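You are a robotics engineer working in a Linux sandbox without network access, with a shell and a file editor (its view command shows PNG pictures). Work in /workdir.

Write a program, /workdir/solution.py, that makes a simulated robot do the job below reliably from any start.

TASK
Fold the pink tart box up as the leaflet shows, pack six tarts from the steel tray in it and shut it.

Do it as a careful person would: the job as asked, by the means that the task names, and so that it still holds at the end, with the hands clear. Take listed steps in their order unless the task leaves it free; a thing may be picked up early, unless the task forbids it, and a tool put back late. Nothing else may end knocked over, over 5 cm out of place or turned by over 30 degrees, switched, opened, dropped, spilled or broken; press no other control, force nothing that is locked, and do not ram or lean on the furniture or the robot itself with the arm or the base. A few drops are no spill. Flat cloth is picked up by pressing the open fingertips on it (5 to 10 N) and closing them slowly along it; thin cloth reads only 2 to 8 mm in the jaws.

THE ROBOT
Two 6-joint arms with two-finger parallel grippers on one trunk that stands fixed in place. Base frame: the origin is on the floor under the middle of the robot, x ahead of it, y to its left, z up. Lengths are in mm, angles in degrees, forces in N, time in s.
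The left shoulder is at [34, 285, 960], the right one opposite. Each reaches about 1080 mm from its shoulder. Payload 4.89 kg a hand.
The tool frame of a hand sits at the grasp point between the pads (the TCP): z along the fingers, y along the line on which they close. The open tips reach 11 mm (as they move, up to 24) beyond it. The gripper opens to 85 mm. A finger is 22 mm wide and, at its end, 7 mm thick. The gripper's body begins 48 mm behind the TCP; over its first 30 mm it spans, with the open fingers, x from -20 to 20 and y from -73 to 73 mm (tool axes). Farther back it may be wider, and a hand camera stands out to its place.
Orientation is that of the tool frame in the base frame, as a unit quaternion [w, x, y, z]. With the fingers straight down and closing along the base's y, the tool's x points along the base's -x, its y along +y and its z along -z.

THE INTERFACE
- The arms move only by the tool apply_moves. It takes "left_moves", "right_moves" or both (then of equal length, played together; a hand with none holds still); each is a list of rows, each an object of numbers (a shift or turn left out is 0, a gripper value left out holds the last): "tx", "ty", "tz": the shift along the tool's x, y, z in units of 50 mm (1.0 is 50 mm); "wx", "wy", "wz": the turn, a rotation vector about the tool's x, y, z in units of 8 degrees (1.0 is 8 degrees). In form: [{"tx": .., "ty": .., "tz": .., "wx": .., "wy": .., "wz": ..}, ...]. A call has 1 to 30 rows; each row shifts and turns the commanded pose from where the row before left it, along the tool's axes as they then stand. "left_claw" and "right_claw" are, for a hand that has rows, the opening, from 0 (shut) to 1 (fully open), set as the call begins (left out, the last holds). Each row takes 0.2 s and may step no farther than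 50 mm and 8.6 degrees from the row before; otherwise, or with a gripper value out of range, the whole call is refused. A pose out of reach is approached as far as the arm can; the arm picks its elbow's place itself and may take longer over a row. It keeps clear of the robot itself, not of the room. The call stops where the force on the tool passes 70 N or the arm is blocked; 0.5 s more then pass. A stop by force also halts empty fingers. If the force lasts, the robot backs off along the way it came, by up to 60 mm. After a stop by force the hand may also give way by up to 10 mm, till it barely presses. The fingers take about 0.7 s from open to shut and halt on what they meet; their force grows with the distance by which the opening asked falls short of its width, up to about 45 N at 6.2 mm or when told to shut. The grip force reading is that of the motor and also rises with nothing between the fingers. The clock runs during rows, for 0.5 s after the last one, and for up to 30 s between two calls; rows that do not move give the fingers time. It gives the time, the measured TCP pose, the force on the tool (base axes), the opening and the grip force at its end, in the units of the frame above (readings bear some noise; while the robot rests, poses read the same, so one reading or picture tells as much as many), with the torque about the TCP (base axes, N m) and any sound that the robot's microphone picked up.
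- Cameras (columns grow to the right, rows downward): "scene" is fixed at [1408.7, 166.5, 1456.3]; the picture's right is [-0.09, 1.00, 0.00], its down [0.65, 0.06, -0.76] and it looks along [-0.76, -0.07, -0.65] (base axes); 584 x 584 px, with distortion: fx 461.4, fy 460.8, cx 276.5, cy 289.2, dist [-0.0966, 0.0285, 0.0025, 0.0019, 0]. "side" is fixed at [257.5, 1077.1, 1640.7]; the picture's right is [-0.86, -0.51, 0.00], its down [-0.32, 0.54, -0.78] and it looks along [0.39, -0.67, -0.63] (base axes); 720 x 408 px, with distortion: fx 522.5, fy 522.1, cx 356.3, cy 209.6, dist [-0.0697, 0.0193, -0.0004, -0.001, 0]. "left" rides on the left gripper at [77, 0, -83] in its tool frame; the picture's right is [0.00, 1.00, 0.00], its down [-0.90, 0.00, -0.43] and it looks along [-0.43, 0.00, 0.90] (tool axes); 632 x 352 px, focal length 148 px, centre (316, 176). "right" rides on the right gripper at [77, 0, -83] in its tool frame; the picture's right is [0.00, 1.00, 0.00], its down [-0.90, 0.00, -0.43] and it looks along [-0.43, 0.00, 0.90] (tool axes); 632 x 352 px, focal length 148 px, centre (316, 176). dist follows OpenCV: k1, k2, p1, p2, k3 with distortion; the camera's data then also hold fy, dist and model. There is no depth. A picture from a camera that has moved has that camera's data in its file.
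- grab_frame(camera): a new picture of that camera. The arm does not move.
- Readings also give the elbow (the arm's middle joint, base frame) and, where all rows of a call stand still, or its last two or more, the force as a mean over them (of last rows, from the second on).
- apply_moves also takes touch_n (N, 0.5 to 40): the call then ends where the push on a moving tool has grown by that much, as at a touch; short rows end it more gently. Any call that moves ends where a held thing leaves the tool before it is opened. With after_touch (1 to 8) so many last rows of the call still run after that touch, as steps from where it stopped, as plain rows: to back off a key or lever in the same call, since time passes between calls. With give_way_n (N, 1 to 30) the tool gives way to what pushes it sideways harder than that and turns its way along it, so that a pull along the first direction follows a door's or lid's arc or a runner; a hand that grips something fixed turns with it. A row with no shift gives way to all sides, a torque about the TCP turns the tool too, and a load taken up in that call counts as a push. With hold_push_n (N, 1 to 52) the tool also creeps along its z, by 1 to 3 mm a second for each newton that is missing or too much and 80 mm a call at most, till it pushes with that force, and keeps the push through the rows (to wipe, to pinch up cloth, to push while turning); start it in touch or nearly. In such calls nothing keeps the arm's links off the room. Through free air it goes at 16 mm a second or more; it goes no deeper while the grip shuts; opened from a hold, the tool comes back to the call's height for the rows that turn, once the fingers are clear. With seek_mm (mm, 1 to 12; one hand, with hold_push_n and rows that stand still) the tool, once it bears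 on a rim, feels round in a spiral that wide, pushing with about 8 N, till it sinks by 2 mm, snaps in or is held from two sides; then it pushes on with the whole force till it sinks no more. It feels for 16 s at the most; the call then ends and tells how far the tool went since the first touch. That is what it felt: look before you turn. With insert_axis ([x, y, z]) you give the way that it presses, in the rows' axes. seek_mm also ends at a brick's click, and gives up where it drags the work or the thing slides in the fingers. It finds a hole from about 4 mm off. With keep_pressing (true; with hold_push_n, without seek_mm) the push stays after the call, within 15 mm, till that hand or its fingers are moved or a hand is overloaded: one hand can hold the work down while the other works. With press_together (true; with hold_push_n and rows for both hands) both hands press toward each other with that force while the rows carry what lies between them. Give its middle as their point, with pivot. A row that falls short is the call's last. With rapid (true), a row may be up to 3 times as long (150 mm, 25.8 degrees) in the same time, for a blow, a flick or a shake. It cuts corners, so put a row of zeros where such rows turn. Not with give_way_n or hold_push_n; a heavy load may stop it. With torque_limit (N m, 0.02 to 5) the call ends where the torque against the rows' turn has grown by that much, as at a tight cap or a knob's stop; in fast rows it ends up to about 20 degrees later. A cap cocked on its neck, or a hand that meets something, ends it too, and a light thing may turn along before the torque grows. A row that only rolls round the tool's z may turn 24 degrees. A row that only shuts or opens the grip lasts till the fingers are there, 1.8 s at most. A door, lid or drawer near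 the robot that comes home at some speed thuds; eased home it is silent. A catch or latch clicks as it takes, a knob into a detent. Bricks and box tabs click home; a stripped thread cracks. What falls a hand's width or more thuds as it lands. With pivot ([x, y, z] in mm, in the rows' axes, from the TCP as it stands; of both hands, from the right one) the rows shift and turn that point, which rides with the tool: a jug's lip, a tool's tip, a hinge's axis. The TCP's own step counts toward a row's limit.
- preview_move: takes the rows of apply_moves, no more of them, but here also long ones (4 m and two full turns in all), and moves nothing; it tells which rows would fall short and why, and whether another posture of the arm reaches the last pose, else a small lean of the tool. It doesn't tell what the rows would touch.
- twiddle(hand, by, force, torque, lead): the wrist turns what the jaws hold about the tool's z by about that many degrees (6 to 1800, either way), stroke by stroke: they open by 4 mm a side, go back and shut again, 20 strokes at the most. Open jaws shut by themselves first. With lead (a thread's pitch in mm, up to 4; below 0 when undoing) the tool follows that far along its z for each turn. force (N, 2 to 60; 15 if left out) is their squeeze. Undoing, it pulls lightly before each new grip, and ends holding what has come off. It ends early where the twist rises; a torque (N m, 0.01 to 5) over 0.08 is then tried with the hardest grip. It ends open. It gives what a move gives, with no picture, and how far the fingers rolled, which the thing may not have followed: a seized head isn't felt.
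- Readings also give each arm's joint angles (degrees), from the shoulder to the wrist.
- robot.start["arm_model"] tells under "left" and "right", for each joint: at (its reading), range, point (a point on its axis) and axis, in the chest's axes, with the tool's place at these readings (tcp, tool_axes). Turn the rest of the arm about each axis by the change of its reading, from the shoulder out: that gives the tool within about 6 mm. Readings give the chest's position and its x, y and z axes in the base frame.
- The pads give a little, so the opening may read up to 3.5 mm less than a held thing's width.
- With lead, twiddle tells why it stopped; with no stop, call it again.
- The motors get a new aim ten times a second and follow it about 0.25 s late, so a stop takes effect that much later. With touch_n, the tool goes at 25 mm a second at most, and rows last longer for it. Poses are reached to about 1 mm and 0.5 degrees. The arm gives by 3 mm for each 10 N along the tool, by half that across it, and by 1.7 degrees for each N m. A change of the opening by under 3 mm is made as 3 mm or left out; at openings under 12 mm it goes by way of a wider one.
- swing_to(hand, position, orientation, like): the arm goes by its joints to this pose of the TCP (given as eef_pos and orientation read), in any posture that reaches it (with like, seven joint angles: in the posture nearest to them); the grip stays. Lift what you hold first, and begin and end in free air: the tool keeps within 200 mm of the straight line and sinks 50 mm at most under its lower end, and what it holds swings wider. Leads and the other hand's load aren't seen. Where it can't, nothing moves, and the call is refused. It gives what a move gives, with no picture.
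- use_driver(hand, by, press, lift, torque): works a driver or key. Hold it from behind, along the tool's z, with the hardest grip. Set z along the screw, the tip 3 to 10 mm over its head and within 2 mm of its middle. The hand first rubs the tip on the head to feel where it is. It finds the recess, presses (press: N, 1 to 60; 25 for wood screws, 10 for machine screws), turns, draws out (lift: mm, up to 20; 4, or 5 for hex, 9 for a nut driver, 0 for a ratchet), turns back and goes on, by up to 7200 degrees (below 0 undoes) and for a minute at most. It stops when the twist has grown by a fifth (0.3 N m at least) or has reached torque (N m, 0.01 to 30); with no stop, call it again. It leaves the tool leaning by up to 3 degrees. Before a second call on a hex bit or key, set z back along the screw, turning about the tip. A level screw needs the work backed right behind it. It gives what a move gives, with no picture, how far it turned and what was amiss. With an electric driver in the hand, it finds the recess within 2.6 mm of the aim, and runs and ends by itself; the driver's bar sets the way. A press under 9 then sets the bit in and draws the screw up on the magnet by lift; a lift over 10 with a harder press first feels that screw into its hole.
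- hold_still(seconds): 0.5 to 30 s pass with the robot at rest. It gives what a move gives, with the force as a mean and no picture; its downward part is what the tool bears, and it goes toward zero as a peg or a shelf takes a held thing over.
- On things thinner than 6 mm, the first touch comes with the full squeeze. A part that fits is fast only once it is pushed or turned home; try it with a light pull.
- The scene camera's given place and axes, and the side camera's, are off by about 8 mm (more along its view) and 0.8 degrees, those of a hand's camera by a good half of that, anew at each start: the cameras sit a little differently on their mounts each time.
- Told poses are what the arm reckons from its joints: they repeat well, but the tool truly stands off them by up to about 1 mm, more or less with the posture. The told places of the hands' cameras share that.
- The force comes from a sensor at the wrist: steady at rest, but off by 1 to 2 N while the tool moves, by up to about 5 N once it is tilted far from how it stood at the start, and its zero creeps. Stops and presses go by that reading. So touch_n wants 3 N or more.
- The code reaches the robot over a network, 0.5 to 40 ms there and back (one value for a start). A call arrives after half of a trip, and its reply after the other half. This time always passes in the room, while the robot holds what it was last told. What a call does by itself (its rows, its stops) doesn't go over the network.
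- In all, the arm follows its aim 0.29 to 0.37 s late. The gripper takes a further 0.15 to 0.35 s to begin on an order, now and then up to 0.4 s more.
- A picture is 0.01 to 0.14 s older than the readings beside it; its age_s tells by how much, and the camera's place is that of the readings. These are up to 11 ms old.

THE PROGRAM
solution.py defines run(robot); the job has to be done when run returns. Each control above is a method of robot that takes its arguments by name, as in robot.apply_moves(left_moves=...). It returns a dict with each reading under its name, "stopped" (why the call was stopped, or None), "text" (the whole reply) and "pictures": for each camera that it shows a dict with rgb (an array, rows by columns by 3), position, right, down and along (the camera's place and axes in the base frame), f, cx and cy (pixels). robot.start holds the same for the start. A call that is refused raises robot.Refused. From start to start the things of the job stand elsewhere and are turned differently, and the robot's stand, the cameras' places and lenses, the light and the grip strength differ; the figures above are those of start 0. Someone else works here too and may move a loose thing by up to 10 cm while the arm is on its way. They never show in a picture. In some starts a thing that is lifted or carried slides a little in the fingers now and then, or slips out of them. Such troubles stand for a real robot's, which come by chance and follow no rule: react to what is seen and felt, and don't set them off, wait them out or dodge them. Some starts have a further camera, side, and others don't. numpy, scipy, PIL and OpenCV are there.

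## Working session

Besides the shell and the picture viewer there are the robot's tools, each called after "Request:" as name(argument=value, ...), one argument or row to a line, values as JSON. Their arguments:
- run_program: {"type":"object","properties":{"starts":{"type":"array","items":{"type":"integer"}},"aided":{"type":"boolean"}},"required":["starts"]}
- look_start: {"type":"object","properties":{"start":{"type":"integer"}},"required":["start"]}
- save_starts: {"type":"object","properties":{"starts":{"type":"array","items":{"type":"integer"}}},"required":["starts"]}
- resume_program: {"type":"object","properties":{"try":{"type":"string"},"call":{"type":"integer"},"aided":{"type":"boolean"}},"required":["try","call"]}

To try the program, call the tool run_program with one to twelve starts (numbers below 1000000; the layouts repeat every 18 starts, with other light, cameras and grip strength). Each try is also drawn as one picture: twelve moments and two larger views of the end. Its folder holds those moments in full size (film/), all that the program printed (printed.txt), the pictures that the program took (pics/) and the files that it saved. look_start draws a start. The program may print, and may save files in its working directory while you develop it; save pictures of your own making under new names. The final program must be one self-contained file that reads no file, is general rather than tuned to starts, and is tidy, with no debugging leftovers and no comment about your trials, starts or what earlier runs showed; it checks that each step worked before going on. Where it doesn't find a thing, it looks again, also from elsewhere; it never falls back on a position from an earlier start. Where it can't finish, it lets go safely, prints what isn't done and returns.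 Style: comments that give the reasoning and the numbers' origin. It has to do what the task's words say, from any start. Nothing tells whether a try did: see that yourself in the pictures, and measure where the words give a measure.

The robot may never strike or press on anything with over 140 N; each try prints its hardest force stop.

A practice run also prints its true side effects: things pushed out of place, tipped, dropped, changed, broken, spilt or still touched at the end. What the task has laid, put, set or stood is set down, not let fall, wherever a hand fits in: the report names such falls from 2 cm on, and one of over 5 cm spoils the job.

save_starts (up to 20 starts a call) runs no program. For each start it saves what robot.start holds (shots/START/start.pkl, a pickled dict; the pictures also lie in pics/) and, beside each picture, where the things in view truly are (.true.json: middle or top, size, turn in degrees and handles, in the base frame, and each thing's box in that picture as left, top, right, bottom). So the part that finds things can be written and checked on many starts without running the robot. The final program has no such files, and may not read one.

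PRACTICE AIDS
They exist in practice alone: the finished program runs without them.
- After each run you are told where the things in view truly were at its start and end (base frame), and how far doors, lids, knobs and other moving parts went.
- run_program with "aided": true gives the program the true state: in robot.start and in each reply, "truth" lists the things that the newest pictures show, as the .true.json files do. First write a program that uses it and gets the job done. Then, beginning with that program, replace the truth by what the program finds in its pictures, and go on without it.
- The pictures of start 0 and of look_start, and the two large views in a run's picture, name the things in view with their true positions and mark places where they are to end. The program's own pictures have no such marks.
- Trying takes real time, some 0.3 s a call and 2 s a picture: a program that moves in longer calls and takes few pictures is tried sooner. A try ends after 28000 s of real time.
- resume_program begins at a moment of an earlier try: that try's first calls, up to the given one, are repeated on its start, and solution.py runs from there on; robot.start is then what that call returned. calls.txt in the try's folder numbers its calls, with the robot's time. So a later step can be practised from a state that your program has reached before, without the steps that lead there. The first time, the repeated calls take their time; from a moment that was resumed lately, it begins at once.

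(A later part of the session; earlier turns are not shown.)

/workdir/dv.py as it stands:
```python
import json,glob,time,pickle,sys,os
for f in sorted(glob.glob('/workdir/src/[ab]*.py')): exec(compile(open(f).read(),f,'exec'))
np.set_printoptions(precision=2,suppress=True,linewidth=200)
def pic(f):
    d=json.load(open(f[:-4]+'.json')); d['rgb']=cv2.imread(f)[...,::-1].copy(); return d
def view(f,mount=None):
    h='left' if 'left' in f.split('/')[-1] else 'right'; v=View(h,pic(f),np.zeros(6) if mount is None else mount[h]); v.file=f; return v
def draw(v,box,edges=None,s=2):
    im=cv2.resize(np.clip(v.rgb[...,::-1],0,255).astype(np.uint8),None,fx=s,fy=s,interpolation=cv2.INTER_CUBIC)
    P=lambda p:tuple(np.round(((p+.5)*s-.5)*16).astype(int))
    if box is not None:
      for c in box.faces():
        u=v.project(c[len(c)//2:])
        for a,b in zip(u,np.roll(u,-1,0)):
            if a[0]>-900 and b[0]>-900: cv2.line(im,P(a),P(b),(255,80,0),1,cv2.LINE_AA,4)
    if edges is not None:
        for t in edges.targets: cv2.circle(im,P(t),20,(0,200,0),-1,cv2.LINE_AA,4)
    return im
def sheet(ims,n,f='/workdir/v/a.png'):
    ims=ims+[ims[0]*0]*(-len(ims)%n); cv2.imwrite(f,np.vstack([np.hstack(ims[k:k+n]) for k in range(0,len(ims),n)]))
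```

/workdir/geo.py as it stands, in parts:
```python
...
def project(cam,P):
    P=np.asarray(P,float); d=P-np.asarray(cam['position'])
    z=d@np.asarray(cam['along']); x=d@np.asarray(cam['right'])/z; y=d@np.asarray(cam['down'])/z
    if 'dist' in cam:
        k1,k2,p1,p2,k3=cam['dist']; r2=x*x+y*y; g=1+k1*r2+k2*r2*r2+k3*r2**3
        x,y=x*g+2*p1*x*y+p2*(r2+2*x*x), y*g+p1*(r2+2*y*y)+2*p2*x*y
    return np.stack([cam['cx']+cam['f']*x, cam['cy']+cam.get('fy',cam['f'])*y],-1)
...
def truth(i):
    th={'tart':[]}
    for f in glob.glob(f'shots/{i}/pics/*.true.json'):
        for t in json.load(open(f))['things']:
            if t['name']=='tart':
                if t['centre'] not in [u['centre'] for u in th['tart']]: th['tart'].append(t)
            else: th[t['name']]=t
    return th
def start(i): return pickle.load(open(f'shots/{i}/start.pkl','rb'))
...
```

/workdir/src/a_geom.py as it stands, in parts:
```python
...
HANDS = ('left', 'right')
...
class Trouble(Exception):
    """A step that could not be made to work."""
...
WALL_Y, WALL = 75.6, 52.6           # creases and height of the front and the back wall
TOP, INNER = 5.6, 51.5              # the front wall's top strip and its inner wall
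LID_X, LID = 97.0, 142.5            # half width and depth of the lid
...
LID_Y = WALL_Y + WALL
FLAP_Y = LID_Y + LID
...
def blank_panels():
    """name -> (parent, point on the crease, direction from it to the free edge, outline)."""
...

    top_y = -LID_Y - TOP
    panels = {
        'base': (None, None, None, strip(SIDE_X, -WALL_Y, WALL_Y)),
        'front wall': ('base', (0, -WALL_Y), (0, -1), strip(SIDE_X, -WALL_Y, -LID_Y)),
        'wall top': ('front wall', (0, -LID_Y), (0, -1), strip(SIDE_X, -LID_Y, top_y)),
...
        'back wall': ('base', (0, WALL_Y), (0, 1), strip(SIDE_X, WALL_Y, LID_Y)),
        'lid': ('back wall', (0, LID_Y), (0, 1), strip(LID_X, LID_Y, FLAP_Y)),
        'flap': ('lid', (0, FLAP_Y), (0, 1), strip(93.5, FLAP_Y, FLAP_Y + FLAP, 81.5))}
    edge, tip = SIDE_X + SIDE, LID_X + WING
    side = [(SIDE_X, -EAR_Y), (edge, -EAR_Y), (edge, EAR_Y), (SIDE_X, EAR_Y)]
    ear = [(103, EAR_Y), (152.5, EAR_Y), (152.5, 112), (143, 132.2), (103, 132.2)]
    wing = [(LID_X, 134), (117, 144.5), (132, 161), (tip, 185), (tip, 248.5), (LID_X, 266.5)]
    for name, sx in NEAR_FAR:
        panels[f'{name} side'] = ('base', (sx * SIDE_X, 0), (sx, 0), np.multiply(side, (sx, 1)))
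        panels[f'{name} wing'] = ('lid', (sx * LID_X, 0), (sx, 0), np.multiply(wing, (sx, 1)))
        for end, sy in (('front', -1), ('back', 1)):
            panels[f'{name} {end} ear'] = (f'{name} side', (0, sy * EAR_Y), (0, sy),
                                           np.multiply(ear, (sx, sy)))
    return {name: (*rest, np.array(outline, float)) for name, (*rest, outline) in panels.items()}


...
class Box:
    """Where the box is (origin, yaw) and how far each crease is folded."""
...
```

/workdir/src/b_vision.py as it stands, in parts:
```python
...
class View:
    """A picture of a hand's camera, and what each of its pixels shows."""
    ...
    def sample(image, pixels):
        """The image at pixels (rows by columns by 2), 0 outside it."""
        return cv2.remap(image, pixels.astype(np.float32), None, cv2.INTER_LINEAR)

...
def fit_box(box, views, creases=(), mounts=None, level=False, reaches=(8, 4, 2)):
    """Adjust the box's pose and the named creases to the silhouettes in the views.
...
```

View /workdir/v/a.png

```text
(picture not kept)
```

```bash
cd /workdir && python3 - <<'E'
import re
p='src/a_geom.py'; s=open(p).read()
s=s.replace("TOP, INNER = 5.6, 52.2 ","TOP, INNER = 5.6, 51.5 ")
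s=s.replace("WING, FLAP = 45.5, 45.3","WING, FLAP = 45.5, 45.8")
s=s.replace("""'inner wall': ('wall top', (0, top_y), (0, -1), strip(96, top_y, top_y - INNER)),""",
"""'inner wall': ('wall top', (0, top_y), (0, -1), strip(99, top_y, top_y - INNER, 96)),""")
s=s.replace("""    def strip(x, y0, y1):
        return [(-x, y0), (x, y0), (x, y1), (-x, y1)]
""","""    def strip(x0, y0, y1, x1=None):
        return [(-x0, y0), (x0, y0), (x1 or x0, y1), (-(x1 or x0), y1)]
""")
s=s.replace("""(0, 1),
                 [(-94, FLAP_Y), (94, FLAP_Y), (82, FLAP_Y + FLAP), (-82, FLAP_Y + FLAP)])}""","""(0, 1), strip(93.5, FLAP_Y, FLAP_Y + FLAP, 81.5))}""")
s=s.replace("(152.5, 113), (144, 133), (103, 133)]","(152.5, 112), (143, 132.2), (103, 132.2)]")
s=s.replace("(LID_X, 134), (115, 147), (129, 163), (tip, 185), (tip, 249), (LID_X, 267)]","(LID_X, 134), (117, 144.5), (132, 161), (tip, 185), (tip, 248.5), (LID_X, 266.5)]")
open(p,'w').write(s)
E
python3 t5.py | cut -c1-170 | tail -42
cat > t8.py <<'E'
from dv import *
import geo
for d,st,tr in (('038_start5',5,([710,94,740],-4)),('038_start27',27,([780,136,740],-10))):
    fs=[f for f in sorted(glob.glob(f'runs/{d}/pics/*right.png')) if '000_' not in f]
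    vs=[view(f) for f in fs]; m={h:np.zeros(6) for h in HANDS}
    box,q,E=fit_box(Box(*tr),vs,mounts=m,level=True,reaches=(10,6,3,2,2))
    v=vs[-2]; T=[t['centre'] for t in geo.truth(st)['tart']]
    for c in T[:3]:
        rs=np.arange(0,28,1.5); a=np.radians(np.arange(0,360,10))
        P=np.array([c[0],c[1],763.5])+rs[:,None,None]*np.stack([np.cos(a),np.sin(a),0*a],-1)
        px=v.project(P); print(c); print(' blue',np.median(v.sample(v.blueness,px),1)); print(' red ',np.median(v.sample(v.redness,px),1))
E
python3 t8.py
```

```text
far front ear [ 152. -112.] [ 143. -132.] 9 -0.06 [ 0.25 -0.49]
far front ear [ 143. -132.] [ 103. -132.] 38 0.01 [0.21 0.22]
far side [154. -73.] [154.  73.] 12 1.11 [-0.05  1.33]
flap [ 94. 271.] [ 82. 316.] 25 -0.34 [-0.36 -0.53]
far wing [132. 161.] [142. 185.] 11 0.21 [-0.03  0.26]
far wing [142. 185.] [142. 248.] 35 -0.25 [-0.2  -0.15]
far wing [142. 248.] [ 97. 266.] 35 0.09 [-0.04  0.14]
far back ear [143. 132.] [103. 132.] 29 0.15 [ 0.14 -0.11]
038_start27 [779.9  136.02 739.5 ] -10.058025664462216 0.9469047619047619 {'left': array([-0.11, -0.15, -0.22,  2.89, -5.2 ,  0.45]), 'right': array([-0.01,  0.44,  0.03,
[(265, 0.32), (269, 0.27), (243, 0.55), (238, 0.39), (184, 0.5), (161, 0.59), (116, 0.76), (224, 0.48), (130, 0.46), (152, 0.61), (113, 0.32), (258, 0.31), (271, 0.38), (
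[0, 2, 3] [778.78 136.26 740.81] -10.61 0.96 [-0.15 -0.43  0.25  4.17 -5.4  -1.19] [0. 0. 0. 0. 0. 0.]
[0, 1, 2, 3] [778.8  136.24 740.9 ] -10.57 0.96 [-0.18 -0.42  0.22  4.12 -5.46 -1.38] [0. 0. 0. 0. 0. 0.]
[0, 2, 3, 4] [779.26 135.93 739.23] -10.12 0.96 [-0.17 -0.14 -0.14  2.44 -6.03 -0.09] [0. 0. 0. 0. 0. 0.]
[0, 2, 3, 12] [778.81 136.23 742.42] -10.58 0.96 [-0.15 -0.41  0.22  4.07 -4.7  -2.61] [0.   0.13 0.45 3.89 2.82 7.15]
[0, 2, 3, 12, 14, 15] [780.01 135.91 741.55] -9.49 0.97 [-0.1   0.22 -0.66  0.46 -4.83 -1.51] [ 0.02  0.54 -0.57  3.46  3.78  8.87]
inner wall [  96. -185.] [ -96. -185.] 370 -0.95 [-0.43 -0.49]
inner wall [ -96. -185.] [ -99. -134.] 118 -0.12 [-0.13 -0.19]
near side [-154.  -73.] [-154.   73.] 386 -0.13 [-0.15 -0.32]
near wing [-97. 134.] [-117.  144.] 12 1.18 [1.37 0.83]
near wing [-117.  144.] [-132.  161.] 29 -0.11 [ 0.33 -0.86]
near wing [-132.  161.] [-142.  185.] 37 -0.29 [-1.23  0.61]
near wing [-142.  185.] [-142.  248.] 90 -0.06 [ 0.14 -0.12]
near wing [-142.  248.] [-97. 266.] 56 -0.2 [-0.13 -0.31]
near back ear [-152.   73.] [-152.  112.] 86 -0.2 [-0.43 -0.23]
near back ear [-152.  112.] [-143.  132.] 31 -0.46 [-0.33 -0.88]
near back ear [-143.  132.] [-103.  132.] 56 -0.17 [-0.18 -0.65]
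flap [ 82. 316.] [-82. 316.] 158 -0.39 [-0.61 -0.1 ]
flap [-82. 316.] [-94. 271.] 68 -0.35 [-0.14 -0.41]
near front ear [-152.  -73.] [-152. -112.] 72 -0.26 [-0.33 -0.31]
near front ear [-152. -112.] [-143. -132.] 39 -0.3 [-0.29 -0.71]
near front ear [-143. -132.] [-103. -132.] 70 -0.2 [-0.35 -0.25]
inner wall [  99. -134.] [  96. -185.] 40 -0.7 [-0.36 -0.53]
far front ear [152. -73.] [ 152. -112.] 12 -0.22 [-0.64  0.45]
far front ear [ 152. -112.] [ 143. -132.] 9 -0.4 [ 0.34 -1.08]
far front ear [ 143. -132.] [ 103. -132.] 41 -0.15 [-0.05 -0.37]
far side [154. -73.] [154.  73.] 21 -0.2 [-0.82  0.09]
flap [ 94. 271.] [ 82. 316.] 25 -0.71 [-0.93 -0.89]
far wing [132. 161.] [142. 185.] 21 -0.57 [-1.26  0.23]
far wing [142. 185.] [142. 248.] 27 -0.47 [-0.19 -0.86]
far wing [142. 248.] [ 97. 266.] 40 -0.73 [-0.86 -0.71]
far back ear [143. 132.] [103. 132.] 37 -0.08 [-0.25  0.25]
far wing [117. 144.] [132. 161.] 13 -0.81 [ 0.14 -1.6 ]
[726.0, -172.0, 754.0]
 blue [-0.13 -0.13 -0.13 -0.13 -0.13 -0.13 -0.12 -0.12 -0.13 -0.18 -0.35 -0.53 -0.59 -0.57 -0.52 -0.45 -0.37 -0.26 -0.21]
 red  [1.19 1.19 1.19 1.19 1.19 1.19 1.21 1.23 1.24 1.21 1.08 0.88 0.57 0.39 0.3  0.26 0.21 0.16 0.12]
[807.0, -250.0, 754.0]
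 blue [-0.13 -0.13 -0.13 -0.13 -0.13 -0.13 -0.13 -0.14 -0.17 -0.23 -0.36 -0.5  -0.52 -0.53 -0.52 -0.46 -0.41 -0.34 -0.27]
 red  [1.03 1.03 1.03 1.03 1.04 1.05 1.06 1.05 1.01 0.89 0.74 0.54 0.41 0.34 0.29 0.26 0.23 0.2  0.17]
[649.0, -254.0, 754.0]
 blue [-0.2  -0.2  -0.2  -0.2  -0.2  -0.2  -0.2  -0.19 -0.19 -0.19 -0.22 -0.31 -0.47 -0.5  -0.43 -0.28 -0.15 -0.09 -0.06]
 red  [0.65 0.65 0.65 0.67 0.67 0.66 0.65 0.65 0.66 0.67 0.68 0.62 0.48 0.32 0.26 0.19 0.09 0.02 0.  ]
[772.0, -214.0, 754.0]
 blue [-0.16 -0.16 -0.16 -0.15 -0.15 -0.15 -0.15 -0.15 -0.15 -0.16 -0.23 -0.49 -0.61 -0.55 -0.48 -0.42 -0.3  -0.22 -0.16]
 red  [1.13 1.13 1.12 1.11 1.12 1.12 1.13 1.14 1.14 1.11 1.09 0.98 0.68 0.34 0.26 0.22 0.15 0.11 0.08]
[750.0, -138.0, 754.0]
 blue [-0.19 -0.18 -0.17 -0.17 -0.18 -0.17 -0.17 -0.16 -0.16 -0.17 -0.19 -0.31 -0.63 -0.63 -0.54 -0.49 -0.31 -0.18 -0.14]
 red  [1.14 1.14 1.13 1.14 1.14 1.14 1.15 1.18 1.19 1.2  1.19 1.11 0.9  0.48 0.29 0.24 0.17 0.09 0.07]
[673.0, -160.0, 754.0]
 blue [-0.09 -0.09 -0.1  -0.11 -0.1  -0.09 -0.09 -0.09 -0.09 -0.09 -0.1  -0.13 -0.26 -0.55 -0.51 -0.38 -0.11 -0.1  -0.09]
 red  [0.84 0.85 0.9  0.96 1.03 1.04 1.05 1.05 1.01 1.03 1.05 0.96 0.43 0.28 0.26 0.19 0.05 0.03 0.03]
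```

```bash
cd /workdir && cat >> src/b_vision.py <<'E'


def level_grid(xs, ys, z):
    return np.stack(np.broadcast_arrays(xs[:, None], ys[None], z), -1)


def find_table_edge(views, box):
    """Slope and offset of the line x(y) where the red floor ends and the table begins."""
    xs, ys = box.origin[0] + np.arange(-380., 60), box.origin[1] + np.arange(-450., 500, 10)
    points = []
    for view in views:
        pixels = view.project(level_grid(xs, ys, box.origin[2]))
        # The step lies where the green is halfway between floor and wood.
        floor, wood, green = (view.sample(image.astype(np.float32), pixels).T for image in (
            view.ground & (view.redness > 0.7), view.ground & (view.redness < 0.55), view.rgb[..., 1]))
        for y, is_floor, is_wood, values in zip(ys, floor, wood, green):
            step = np.convolve(is_floor, np.ones(15), 'valid')[:-24] + np.convolve(
                is_wood, np.ones(15), 'valid')[24:]
            if step.max() > 29:
                first = int(np.median(np.flatnonzero(step > 29))) + 10
                across = values[first:first + 19]
                if across[-1] > 1.3 * across[0]:
                    shares = np.clip((across[-1] - across) / (across[-1] - across[0]), 0, 1)
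                    points.append((xs[first] - 0.5 + shares.sum(), y))
    if len(points) < 20:
        raise Trouble("the table's edge is not to be seen")
    x, y = np.transpose(points)
    return least_squares(lambda line: np.polyval(line, y) - x, [0, np.median(x)], loss='cauchy').x


def find_tarts(view, middle, span):
    """The tarts within span of middle, whose z is the level of their tops; the clearest first.

    A tart is a disc of jam, 19 mm in radius, within a yellow rim. Glare whitens the jam, but
    never turns it yellow.
    """
    steps = np.arange(-span - 25., span + 26)
    grid = level_grid(middle[0] + steps, middle[1] + steps, middle[2])
    pixels = view.project(grid)
    radius = np.hypot(*np.mgrid[-25:26, -25:26])

    def mean(image, inner, outer):
        ring = np.clip(np.minimum(radius - inner, outer - radius) + 0.5, 0, 1).astype(np.float32)
        return cv2.filter2D(view.sample(image.astype(np.float32), pixels), -1, ring / ring.sum())

    yellow, lit = view.blueness < -0.3, view.light > 45
    jam = mean((view.redness > 0.55) & (view.blueness > -0.45) & lit, -1, 16)
    rim = mean(yellow & (view.redness < 0.7) & lit, 19.5, 22.5)
    contrast = mean(view.redness + view.blueness, 14, 18) - mean(view.redness + view.blueness, 19, 23)
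    score = contrast * ((jam > 0.25) & (rim > 0.45) & (mean(yellow, -1, 13) < 0.3))
    tarts = []
    while score.max() > 0.2:
        tarts.append(grid.reshape(-1, 3)[score.argmax()])
        score[np.linalg.norm(grid - tarts[-1], axis=2) < 40] = 0
    return tarts
E
cat > t8.py <<'E'
from dv import *
import geo
for d,st,tr in (('038_start5',5,([710,94,740],-4)),('038_start27',27,([780,136,740],-10))):
    fs=[f for f in sorted(glob.glob(f'runs/{d}/pics/*t.png')) if '000_' not in f]
    vs=[view(f) for f in fs]; m={h:np.zeros(6) for h in HANDS}
    box,q,E=fit_box(Box(*tr),vs,mounts=m,level=True,reaches=(10,6,3,2,2))
    T=np.array([t['centre'][:2] for t in geo.truth(st)['tart']])
    for v in vs[-8:]:
        t=time.time(); F=find_tarts(v,[750,-150,763],350); t=time.time()-t
        print(v.file[-13:],round(t,2),[tuple(int(a) for a in min((f[:2]-c for c in T),key=np.linalg.norm)) for f in F],end=' ')
        try: print(find_table_edge([v],box)@[[150,57.3],[1,0]])
        except Trouble: print()
for i in range(36):
    s=geo.start(i); T=np.array([t['centre'][:2] for t in geo.truth(i)['tart']]); b=geo.truth(i)['pink tart box']
    vs=[View(h,s['pictures'][h],np.zeros(6)) for h in HANDS]
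    print(i,[[int(min(np.linalg.norm(f[:2]-c) for c in T)) for f in find_tarts(v,[750,-100,763],450)] for v in vs],find_table_edge(vs,Box(b['centre'],0))@[[150,57.3],[1,0]])
E
python3 t8.py
```

```text
032_right.png 0.24 [(0, 1), (-2, 2), (-1, 3), (-2, 3), (-2, 1), (0, 0)] [536.47  -0.01]
034_right.png 0.14 [(-2, 0)] [536.19  -0.04]
036_right.png 0.14 [(1, -1), (-1, -2)] [536.37  -0.14]
039_right.png 0.12 [] [537.3    0.11]
041_right.png 0.12 [] [536.6  -0.1]
044_right.png 0.18 [(-1, 1), (-2, -1), (-1, -1), (0, -2), (5, 1), (4, 0)] [536.27   0.02]
046_right.png 0.19 [(-1, 0), (0, -1), (0, -1), (-1, -1), (3, -2), (1, 1)] 
048_right.png 0.18 [(0, -1), (-1, -1), (-1, -2), (1, 0), (-1, -1)] [535.55  -0.14]
032_right.png 0.19 [(1, 3), (0, 4), (0, 6), (0, 5), (-1, 6), (0, 4)] [585.83  -0.42]
034_right.png 0.19 [(0, 4), (0, 5), (-1, 5), (1, 3), (0, 4), (0, 2)] [586.39  -0.16]
036_right.png 0.12 [] [588.78  -0.12]
039_right.png 0.16 [(3, 8), (0, 9), (2, 7), (2, 5)] [588.54   0.04]
041_right.png 0.12 [] 
044_right.png 0.18 [(1, 1), (-1, 1), (-1, 2), (-1, 2), (-1, 3), (-1, 1)] [586.26  -0.17]
046_right.png 0.17 [(-1, 1), (0, 0), (-1, 2), (-1, 3), (-1, 1)] 
048_right.png 0.18 [(0, 1), (-1, 2), (-1, 0), (0, 2), (1, 0), (0, 1)] [587.15  -0.08]
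0 [[5, 5, 4, 4, 4, 3], [1, 3]] [539.05   0.05]
1 [[4, 4, 5, 4, 3, 7], [2, 4, 6]] [588.16  -0.18]
2 [[9, 7], [6, 6, 10, 9]] [536.03  -0.11]
3 [[11, 13, 10, 8, 10, 9], [4, 4, 4, 3]] [583.5    0.34]
4 [[2, 1, 2, 0, 0, 2], [7, 6, 4, 5, 6, 7]] [632.23   0.04]
5 [[7, 7, 7], []] [536.3    0.02]
6 [[18, 15, 17, 19], [5, 4, 6]] [572.83   0.58]
7 [[8, 9, 3, 4], [6, 9, 9, 14, 18]] [579.65   0.22]
8 [[7, 8], [2, 2, 3, 3, 3]] [534.71  -0.05]
9 [[12, 9, 9, 9, 7], [6, 6, 12, 4, 10]] [583.86   0.18]
10 [[4, 3, 5, 3, 5], []] [579.21  -0.07]
11 [[7, 6, 7, 5, 5, 5], [8, 5, 5, 6, 7]] [491.58  -0.22]
12 [[12, 7, 7], [6, 9]] [579.57  -0.84]
13 [[1, 1, 0, 2, 3, 8], [1, 1, 3, 4, 4, 5]] [484.55  -0.38]
14 [[15], []] [631.16   0.03]
15 [[5, 3, 4], [14]] [627.94   0.01]
16 [[5, 6, 7, 4, 5, 5], [13]] [586.96   0.19]
17 [[11, 9, 8], [3, 6, 1, 4, 3]] [531.16  -0.02]
18 [[2, 1, 3, 2, 1, 2], [6, 7, 5, 6, 6, 10]] [537.58  -0.11]
19 [[11], [9, 7, 10, 8, 12]] [582.33  -0.27]
20 [[11, 8, 8, 10, 3, 2], [5, 5, 4]] [533.13   0.12]
21 [[17, 20, 16, 9, 13], [9, 4, 5]] [584.62  -0.03]
22 [[6, 9, 5, 6], [7, 7, 14, 8, 7, 5]] [638.54   0.21]
23 [[9, 8, 4, 4, 4, 4], [2, 2, 2, 2, 4]] [534.17   0.07]
24 [[8, 9, 7, 9], [7, 7, 3]] [583.77  -0.22]
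25 [[12, 10, 12, 9], []] [585.91  -0.44]
26 [[10, 10, 8, 8, 10, 10], [1, 1, 2, 3]] [529.14   0.11]
27 [[5, 1, 2, 3, 3], [6, 7, 7, 2]] [580.63  -0.13]
28 [[8, 6, 8, 13, 14, 13], [1, 2, 1, 1, 7]] [583.22  -0.06]
29 [[7, 6, 6, 7, 6, 7], [7, 4, 1]] [495.49   0.56]
30 [[2, 8, 8, 8], [1, 3, 2, 1, 5]] [584.33  -0.78]
31 [[9, 8, 8, 7, 7], [2, 3, 5, 3, 1, 3]] [487.38  -0.08]
32 [[8, 10, 12, 19, 10, 13], [4, 10, 7, 6]] [631.22  -0.06]
33 [[12, 10], [4, 5, 3]] [634.17  -0.66]
34 [[11, 9, 12, 9, 10, 10], [8, 5, 2, 5]] [585.93  -0.4 ]
35 [[7, 5, 7, 7, 6, 6], [4, 4, 5, 5, 3]] [536.76  -0.7 ]
```

```bash
cd /workdir && grep -l "w24\|24/85" runs/02*/solution.py | tr '\n' ' '; for d in 026 027 028; do echo == $d; sed -n '/^def run/,$p' runs/${d}_start5/solution.py | head -14 | cut -c1-190; done; grep -h "ri[0-9]\|^lk\|^w[0-9]" runs/02[3-7]_start5/printed.txt | tail -22 | cut -c1-150
```

```text
runs/027_start5/solution.py == 026
def run(robot):
    r=Rig(robot); r.truebox()
    R=hand_R(0)
    r.move(left=r.at([-160,150,200],R),right=r.at([0,-20,120],R),left_claw=30/85,right_claw=1)
    drag(r,'right',(-55,45),3)
    near=Flap((-101,30),0,53); far=Flap((101,30),180,53,True)
    Rp=hand_R(0,40)
    r.move(left=near.over(r),right=pin_pose(r,(0,-50),Rp,50),right_claw=0)
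    pin(r,'right',(0,-50),Rp)
    lift(r,'left',near); fold_side(r,'left',near); r.truebox()
    r.go('left',[r.at([-100,100,120],R),r.at([100,100,120],R),far.over(r,110)])
    lift(r,'left',far); fold_side(r,'left',far); r.truebox()
    Re=hand_R(-90)
    fold_ear(r,'left',1,1,Re); fold_ear(r,'left',-1,1,Re)
== 027
def run(robot):
    r=Rig(robot); r.truebox(); h='right'
    def O(y,z,lean,w): return r.at([0,y,z],hand_R(0,lean),(0,-w/2,reach(w)))
    r.log('st',h)
    for z in (20,13,7):
        r.go(h,O(-78,z,0,32),step=5); r.log(f'z{z}',h)
    r.go(h,[O(-78,7,0,24)]*3,claw=24/85,step=5); r.log('w24',h)
    C=lambda z:r.at([0,-72.8,z],hand_R(0))
    r.go(h,[C(7)]*4,claw=16/85,step=5); r.log('w16',h)
    r.go(h,[C(7)]*5,claw=0,step=5); r.log('w0',h); print(r.now['text'][:600])
    r.go(h,[C(7)]*5,claw=0,step=5); r.log('w0',h)
    r.snap(h)
    r.go(h,[C(7)]*4+[C(110)],claw=30/85,step=20); r.sync(h); r.log('out',h)
    r.snap(h)
== 028
def run(robot):
    r=Rig(robot); r.truebox(); r.log('st','left','right')
    unpin(r,'left',80)
    near=Flap((-97,225),0,45.5); far=Flap((97,225),180,45.5,True); flap=Flap((0,270.7),-90,45.3)
    Rp=hand_R(0,45); R=hand_R(0)
    r.go('left',near.over(r,110),claw=30/85)
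    r.go('right',[pin_pose(r,(0,-20),Rp,110),pin_pose(r,(0,147),Rp,70)],claw=0)
    pin(r,'right',(0,147),Rp); r.truebox()
    lift(r,'left',near); fold_over(r,'left',near); r.truebox()
    r.go('left',[r.at([-100,260,120],R),r.at([100,260,120],R),far.over(r,110)])
    lift(r,'left',far); fold_over(r,'left',far); r.truebox()
    r.go('left',flap.over(r,100))
    lift(r,'left',flap); fold_over(r,'left',flap); r.truebox()
    r.snap('side','left')
ri0 147.9 r:[   0.5 -123.2   87.8] F[-0.   0.3  1.3] w44.0  | box 670 136 741 -4 0
ri34 157.1 r:[  1.  -55.8  52.8] F[-1.5 -0.2  5.2] w34.1 Lfrea=120 Rfrea=132 frwa=86 inwa=15 wato=83
ri22 160.2 r:[  0.9 -56.7  52.5] F[-11.3   8.8  60.3] w24.8 Rfrea=133 frwa=90 inwa=11 wato=84
ri12 161.3 r:[  2.9 -58.5  54.1] F[-2.5 -2.4 10.1] w9.6 Lfrea=112 Rfrea=129 frwa=86 inwa=7 wato=91 | box 671 136 741 -4 0
ri0 163.8 r:[  3.5 -60.3  54.5] F[-1.7 -2.1  8.4] w0.0 Lfrea=105 Rfrea=127 frwa=84 inwa=8 wato=92
ri0 147.4 r:[   0.4 -124.8   26.1] F[-0.5 -0.1  0.9] w0.0 
ri1 149.5 r:[  0.6 -84.5  41.9] F[-0.8 -2.4 -0.6] w0.0 frwa=83
ri2 151.2 r:[  0.6 -83.   46.2] F[-0.3 -1.4  2.6] w22.0 frwa=85
ri3 152.5 r:[ -0.2 -69.8  60.3] F[-1.1 -2.1  0. ] w44.3 frwa=82 inwa=13
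ri50 153.6 r:[  0.4 -62.7  58.5] F[ 0.6 -2.8  0.3] w44.3 frwa=87 | box 670 136 741 -4 0
ri35 154.7 r:[  0.3 -59.2  54.3] F[-1.2 -1.5  0.7] w44.3 Rfrea=92 wato=61
ri20 155.8 r:[ -0.  -56.4  49.1] F[ 1.2 -1.1  0.9] w44.3 Rfrea=93 frwa=88 inwa=18 wato=71
ri8 156.9 r:[  0.5 -55.7  43.8] F[ 0.8 -0.4  2.5] w44.0 Lfrea=92 Rfrea=94 frwa=89 inwa=19 wato=82
ri0 157.8 r:[  0.3 -55.9  37.1] F[-0.1 -0.8  2.3] w44.0 Lfrea=91 Rfrea=91 inwa=20 wato=93
ri32 160.0 r:[  0.2 -60.8  28.2] F[-0.7  0.8  4.4] w32.9 Lfrea=90 Rfrea=90 frwa=90 inwa=34 wato=99
ri20 162.2 r:[  0.4 -66.9  23.9] F[-0.6  1.3  2.2] w20.5 inwa=57
ri12 164.5 r:[  0.5 -68.7  23.3] F[-1.6  9.3 10.4] w17.7 frwa=89 inwa=64 wato=97
ri0 166.2 r:[  0.3 -69.2  23.2] F[-2.9  8.3 10.7] w16.7 inwa=72 wato=92
w24 164.5 r:[ -0.3 -65.1   3.3] F[1.1 5.3 0.7] w24.5 frwa=89 inwa=63 wato=98
w16 166.6 r:[  0.1 -73.8   5.4] F[-0.   0.6  0.6] w15.5 frwa=90 inwa=108 wato=71
w0 168.2 r:[  0.1 -73.5   5.5] F[2.1 1.3 0.5] w8.1 inwa=107 wato=73
w0 169.9 r:[  0.3 -73.5   5.4] F[ 0.6 -2.1  0.3] w8.1 wato=74
```

```bash
cd /workdir && cat runs/036_start5/printed.txt | cut -c1-190 | tail -24; python3 -c "
import pickle
S=pickle.load(open('shots/9/start.pkl','rb')); print(S.keys()); print(S['arm_model']['right']['point'][0],S['arm_model']['right']['range'],S['chest position'] if 'chest position' in S else '')
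import geo
for i in range(18): s=geo.start(i); print(s['left_eef_pos'],s['right_eef_pos'],end='; ')"
```

```text
st 366.0 l:[-101.3  333.9  231.1] F[ 0.  -1.2 -0.6] w23.9 r:[   0.2 -149.4  149.3] F[0.1 0.4 0.1] w51.5 Lliwi=90 Lsi=89 Rsi=89 frwa=90 inwa=94 lifl=70 wato=85 | box 671 132 741 -5 0
behind 369.1 l:[  0.2 245.3  41.7] F[-0.3 -2.2 -0.5] w0.0 r:[ -0.8 -83.1  30.8] F[ 0.1 -0.4  0.8] w0.0 Rliwi=91 li=-1
k100 373.0 l:[  0.1  76.9 165.3] F[-1.  -1.5 -0.2] w0.0 r:[ -0.8 -83.2  30.8] F[ 0.  -0.4  0.8] w0.0 li=8
k155 376.7 l:[-0.3 18.8 79. ] F[ 0.1 -2.7  1.5] w0.0 r:[ -0.8 -83.2  30.8] F[ 0.1 -0.4  0.7] w0.0 Lbaea=90 Rbaea=90 bawa=90 li=67 | box 671 131 741 -5 0
 376.7 
at 378.8 l:[-0.4 18.9 79. ] F[-0.4 -1.6  1. ] w0.0 r:[ -1.  -85.2  81.8] F[ 0.1 -0.4  1. ] w0.0 
tuck 380.0 l:[-0.4 19.  79. ] F[-0.6 -1.7  1.1] w0.0 r:[ -0.4 -77.6  78.8] F[ 0.1 -1.   1.3] w0.0 lifl=83
tuck 381.3 l:[-0.5 18.9 78.8] F[-0.4 -1.4  0.4] w0.0 r:[ -0.4 -70.7  75.3] F[-0.3 -1.2  1.6] w0.0 li=68 lifl=97
tuck 382.4 l:[-0.4 19.  79. ] F[-0.3 -1.6  0.6] w0.0 r:[ -0.6 -65.   73.4] F[-0.2 -1.8  1.6] w0.0 bawa=89 li=70 lifl=106
 382.4 
k161 383.7 l:[-0.  17.  73.5] F[-2.8 -0.5  5. ] w0.0 r:[ -0.3 -66.7  61.6] F[ 0.2 -2.4 -0.2] w0.0 li=75 lifl=107
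k166 384.7 l:[ 0.6 15.1 69. ] F[-4.5  0.6  8.6] w0.0 r:[ -0.3 -68.9  61.2] F[ 0.1 -3.6 -1.6] w0.0 li=78 lifl=108
away 387.0 l:[ 0.5 14.  65.8] F[-0.8 -1.7  1. ] w0.0 r:[  -0.7 -124.8   95.5] F[-0.6  0.4  0.4] w0.0 bawa=90 li=82 lifl=96
 387.0 
k178 388.7 l:[ 0.1 12.7 55.6] F[-3.7 -0.  11.8] w0.0 li=92 lifl=88
press 390.2 l:[ 0.2 12.7 55.6] F[-3.7 -0.5 12.2] w0.0 
off 393.1 l:[ -0.1  11.6 161.5] F[-0.7 -2.4 -0.7] w0.0 
later 413.6 l:[ -0.   11.6 161.4] F[-0.8 -2.4 -0.7] w0.0 
dict_keys(['stopped', 'text', 'clock', 'left_eef_pos', 'left_orientation', 'left_contact_force', 'left_ft_torque', 'left_gripper_width', 'left_gripper_force', 'left_joint angles', 'left_elbow', 'right_eef_pos', 'right_orientation', 'right_contact_force', 'right_ft_torque', 'right_gripper_width', 'right_gripper_force', 'right_joint angles', 'right_elbow', 'chest position', 'chest axes', 'pictures', 'arm_model'])
[60.0, -420.0, 0.0] [[-170.0, 170.0], [-95.0, 112.0], [0.0, 0.0], [2.0, 164.0], [-66.0, 273.0], [-170.0, 170.0], [-175.0, 175.0]] [0.0, -0.1, 960.0]
[609.0, 175.8, 994.3] [565.0, -290.4, 1068.9]; [598.8, 151.9, 986.1] [633.8, -315.7, 1034.1]; [551.4, 99.0, 1052.5] [613.4, -374.9, 1039.2]; [670.9, 139.3, 981.7] [507.2, -321.3, 1022.8]; [661.1, 395.8, 1031.0] [626.6, -248.4, 1002.3]; [604.1, 187.0, 1076.2] [530.9, -387.4, 1069.6]; [610.4, 96.1, 1058.7] [604.8, -419.4, 1027.0]; [622.7, 185.3, 986.1] [551.3, -322.0, 1032.8]; [557.2, 59.2, 1076.2] [573.6, -394.3, 1055.9]; [547.1, 121.8, 1009.5] [605.1, -403.0, 1033.2]; [543.1, 139.8, 1043.1] [572.9, -366.4, 1033.5]; [659.1, 127.0, 978.4] [522.8, -419.2, 1016.3]; [588.5, 281.7, 973.4] [693.9, -347.2, 1041.2]; [541.2, 145.0, 1055.9] [571.8, -271.3, 1032.1]; [552.6, 92.3, 1051.8] [597.6, -328.6, 1059.2]; [586.5, 256.8, 1012.7] [562.4, -230.2, 1074.2];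 [600.8, 126.7, 1045.4] [511.3, -421.4, 1024.0]; [537.2, 160.2, 1046.3] [588.2, -254.2, 1038.6]; 
```

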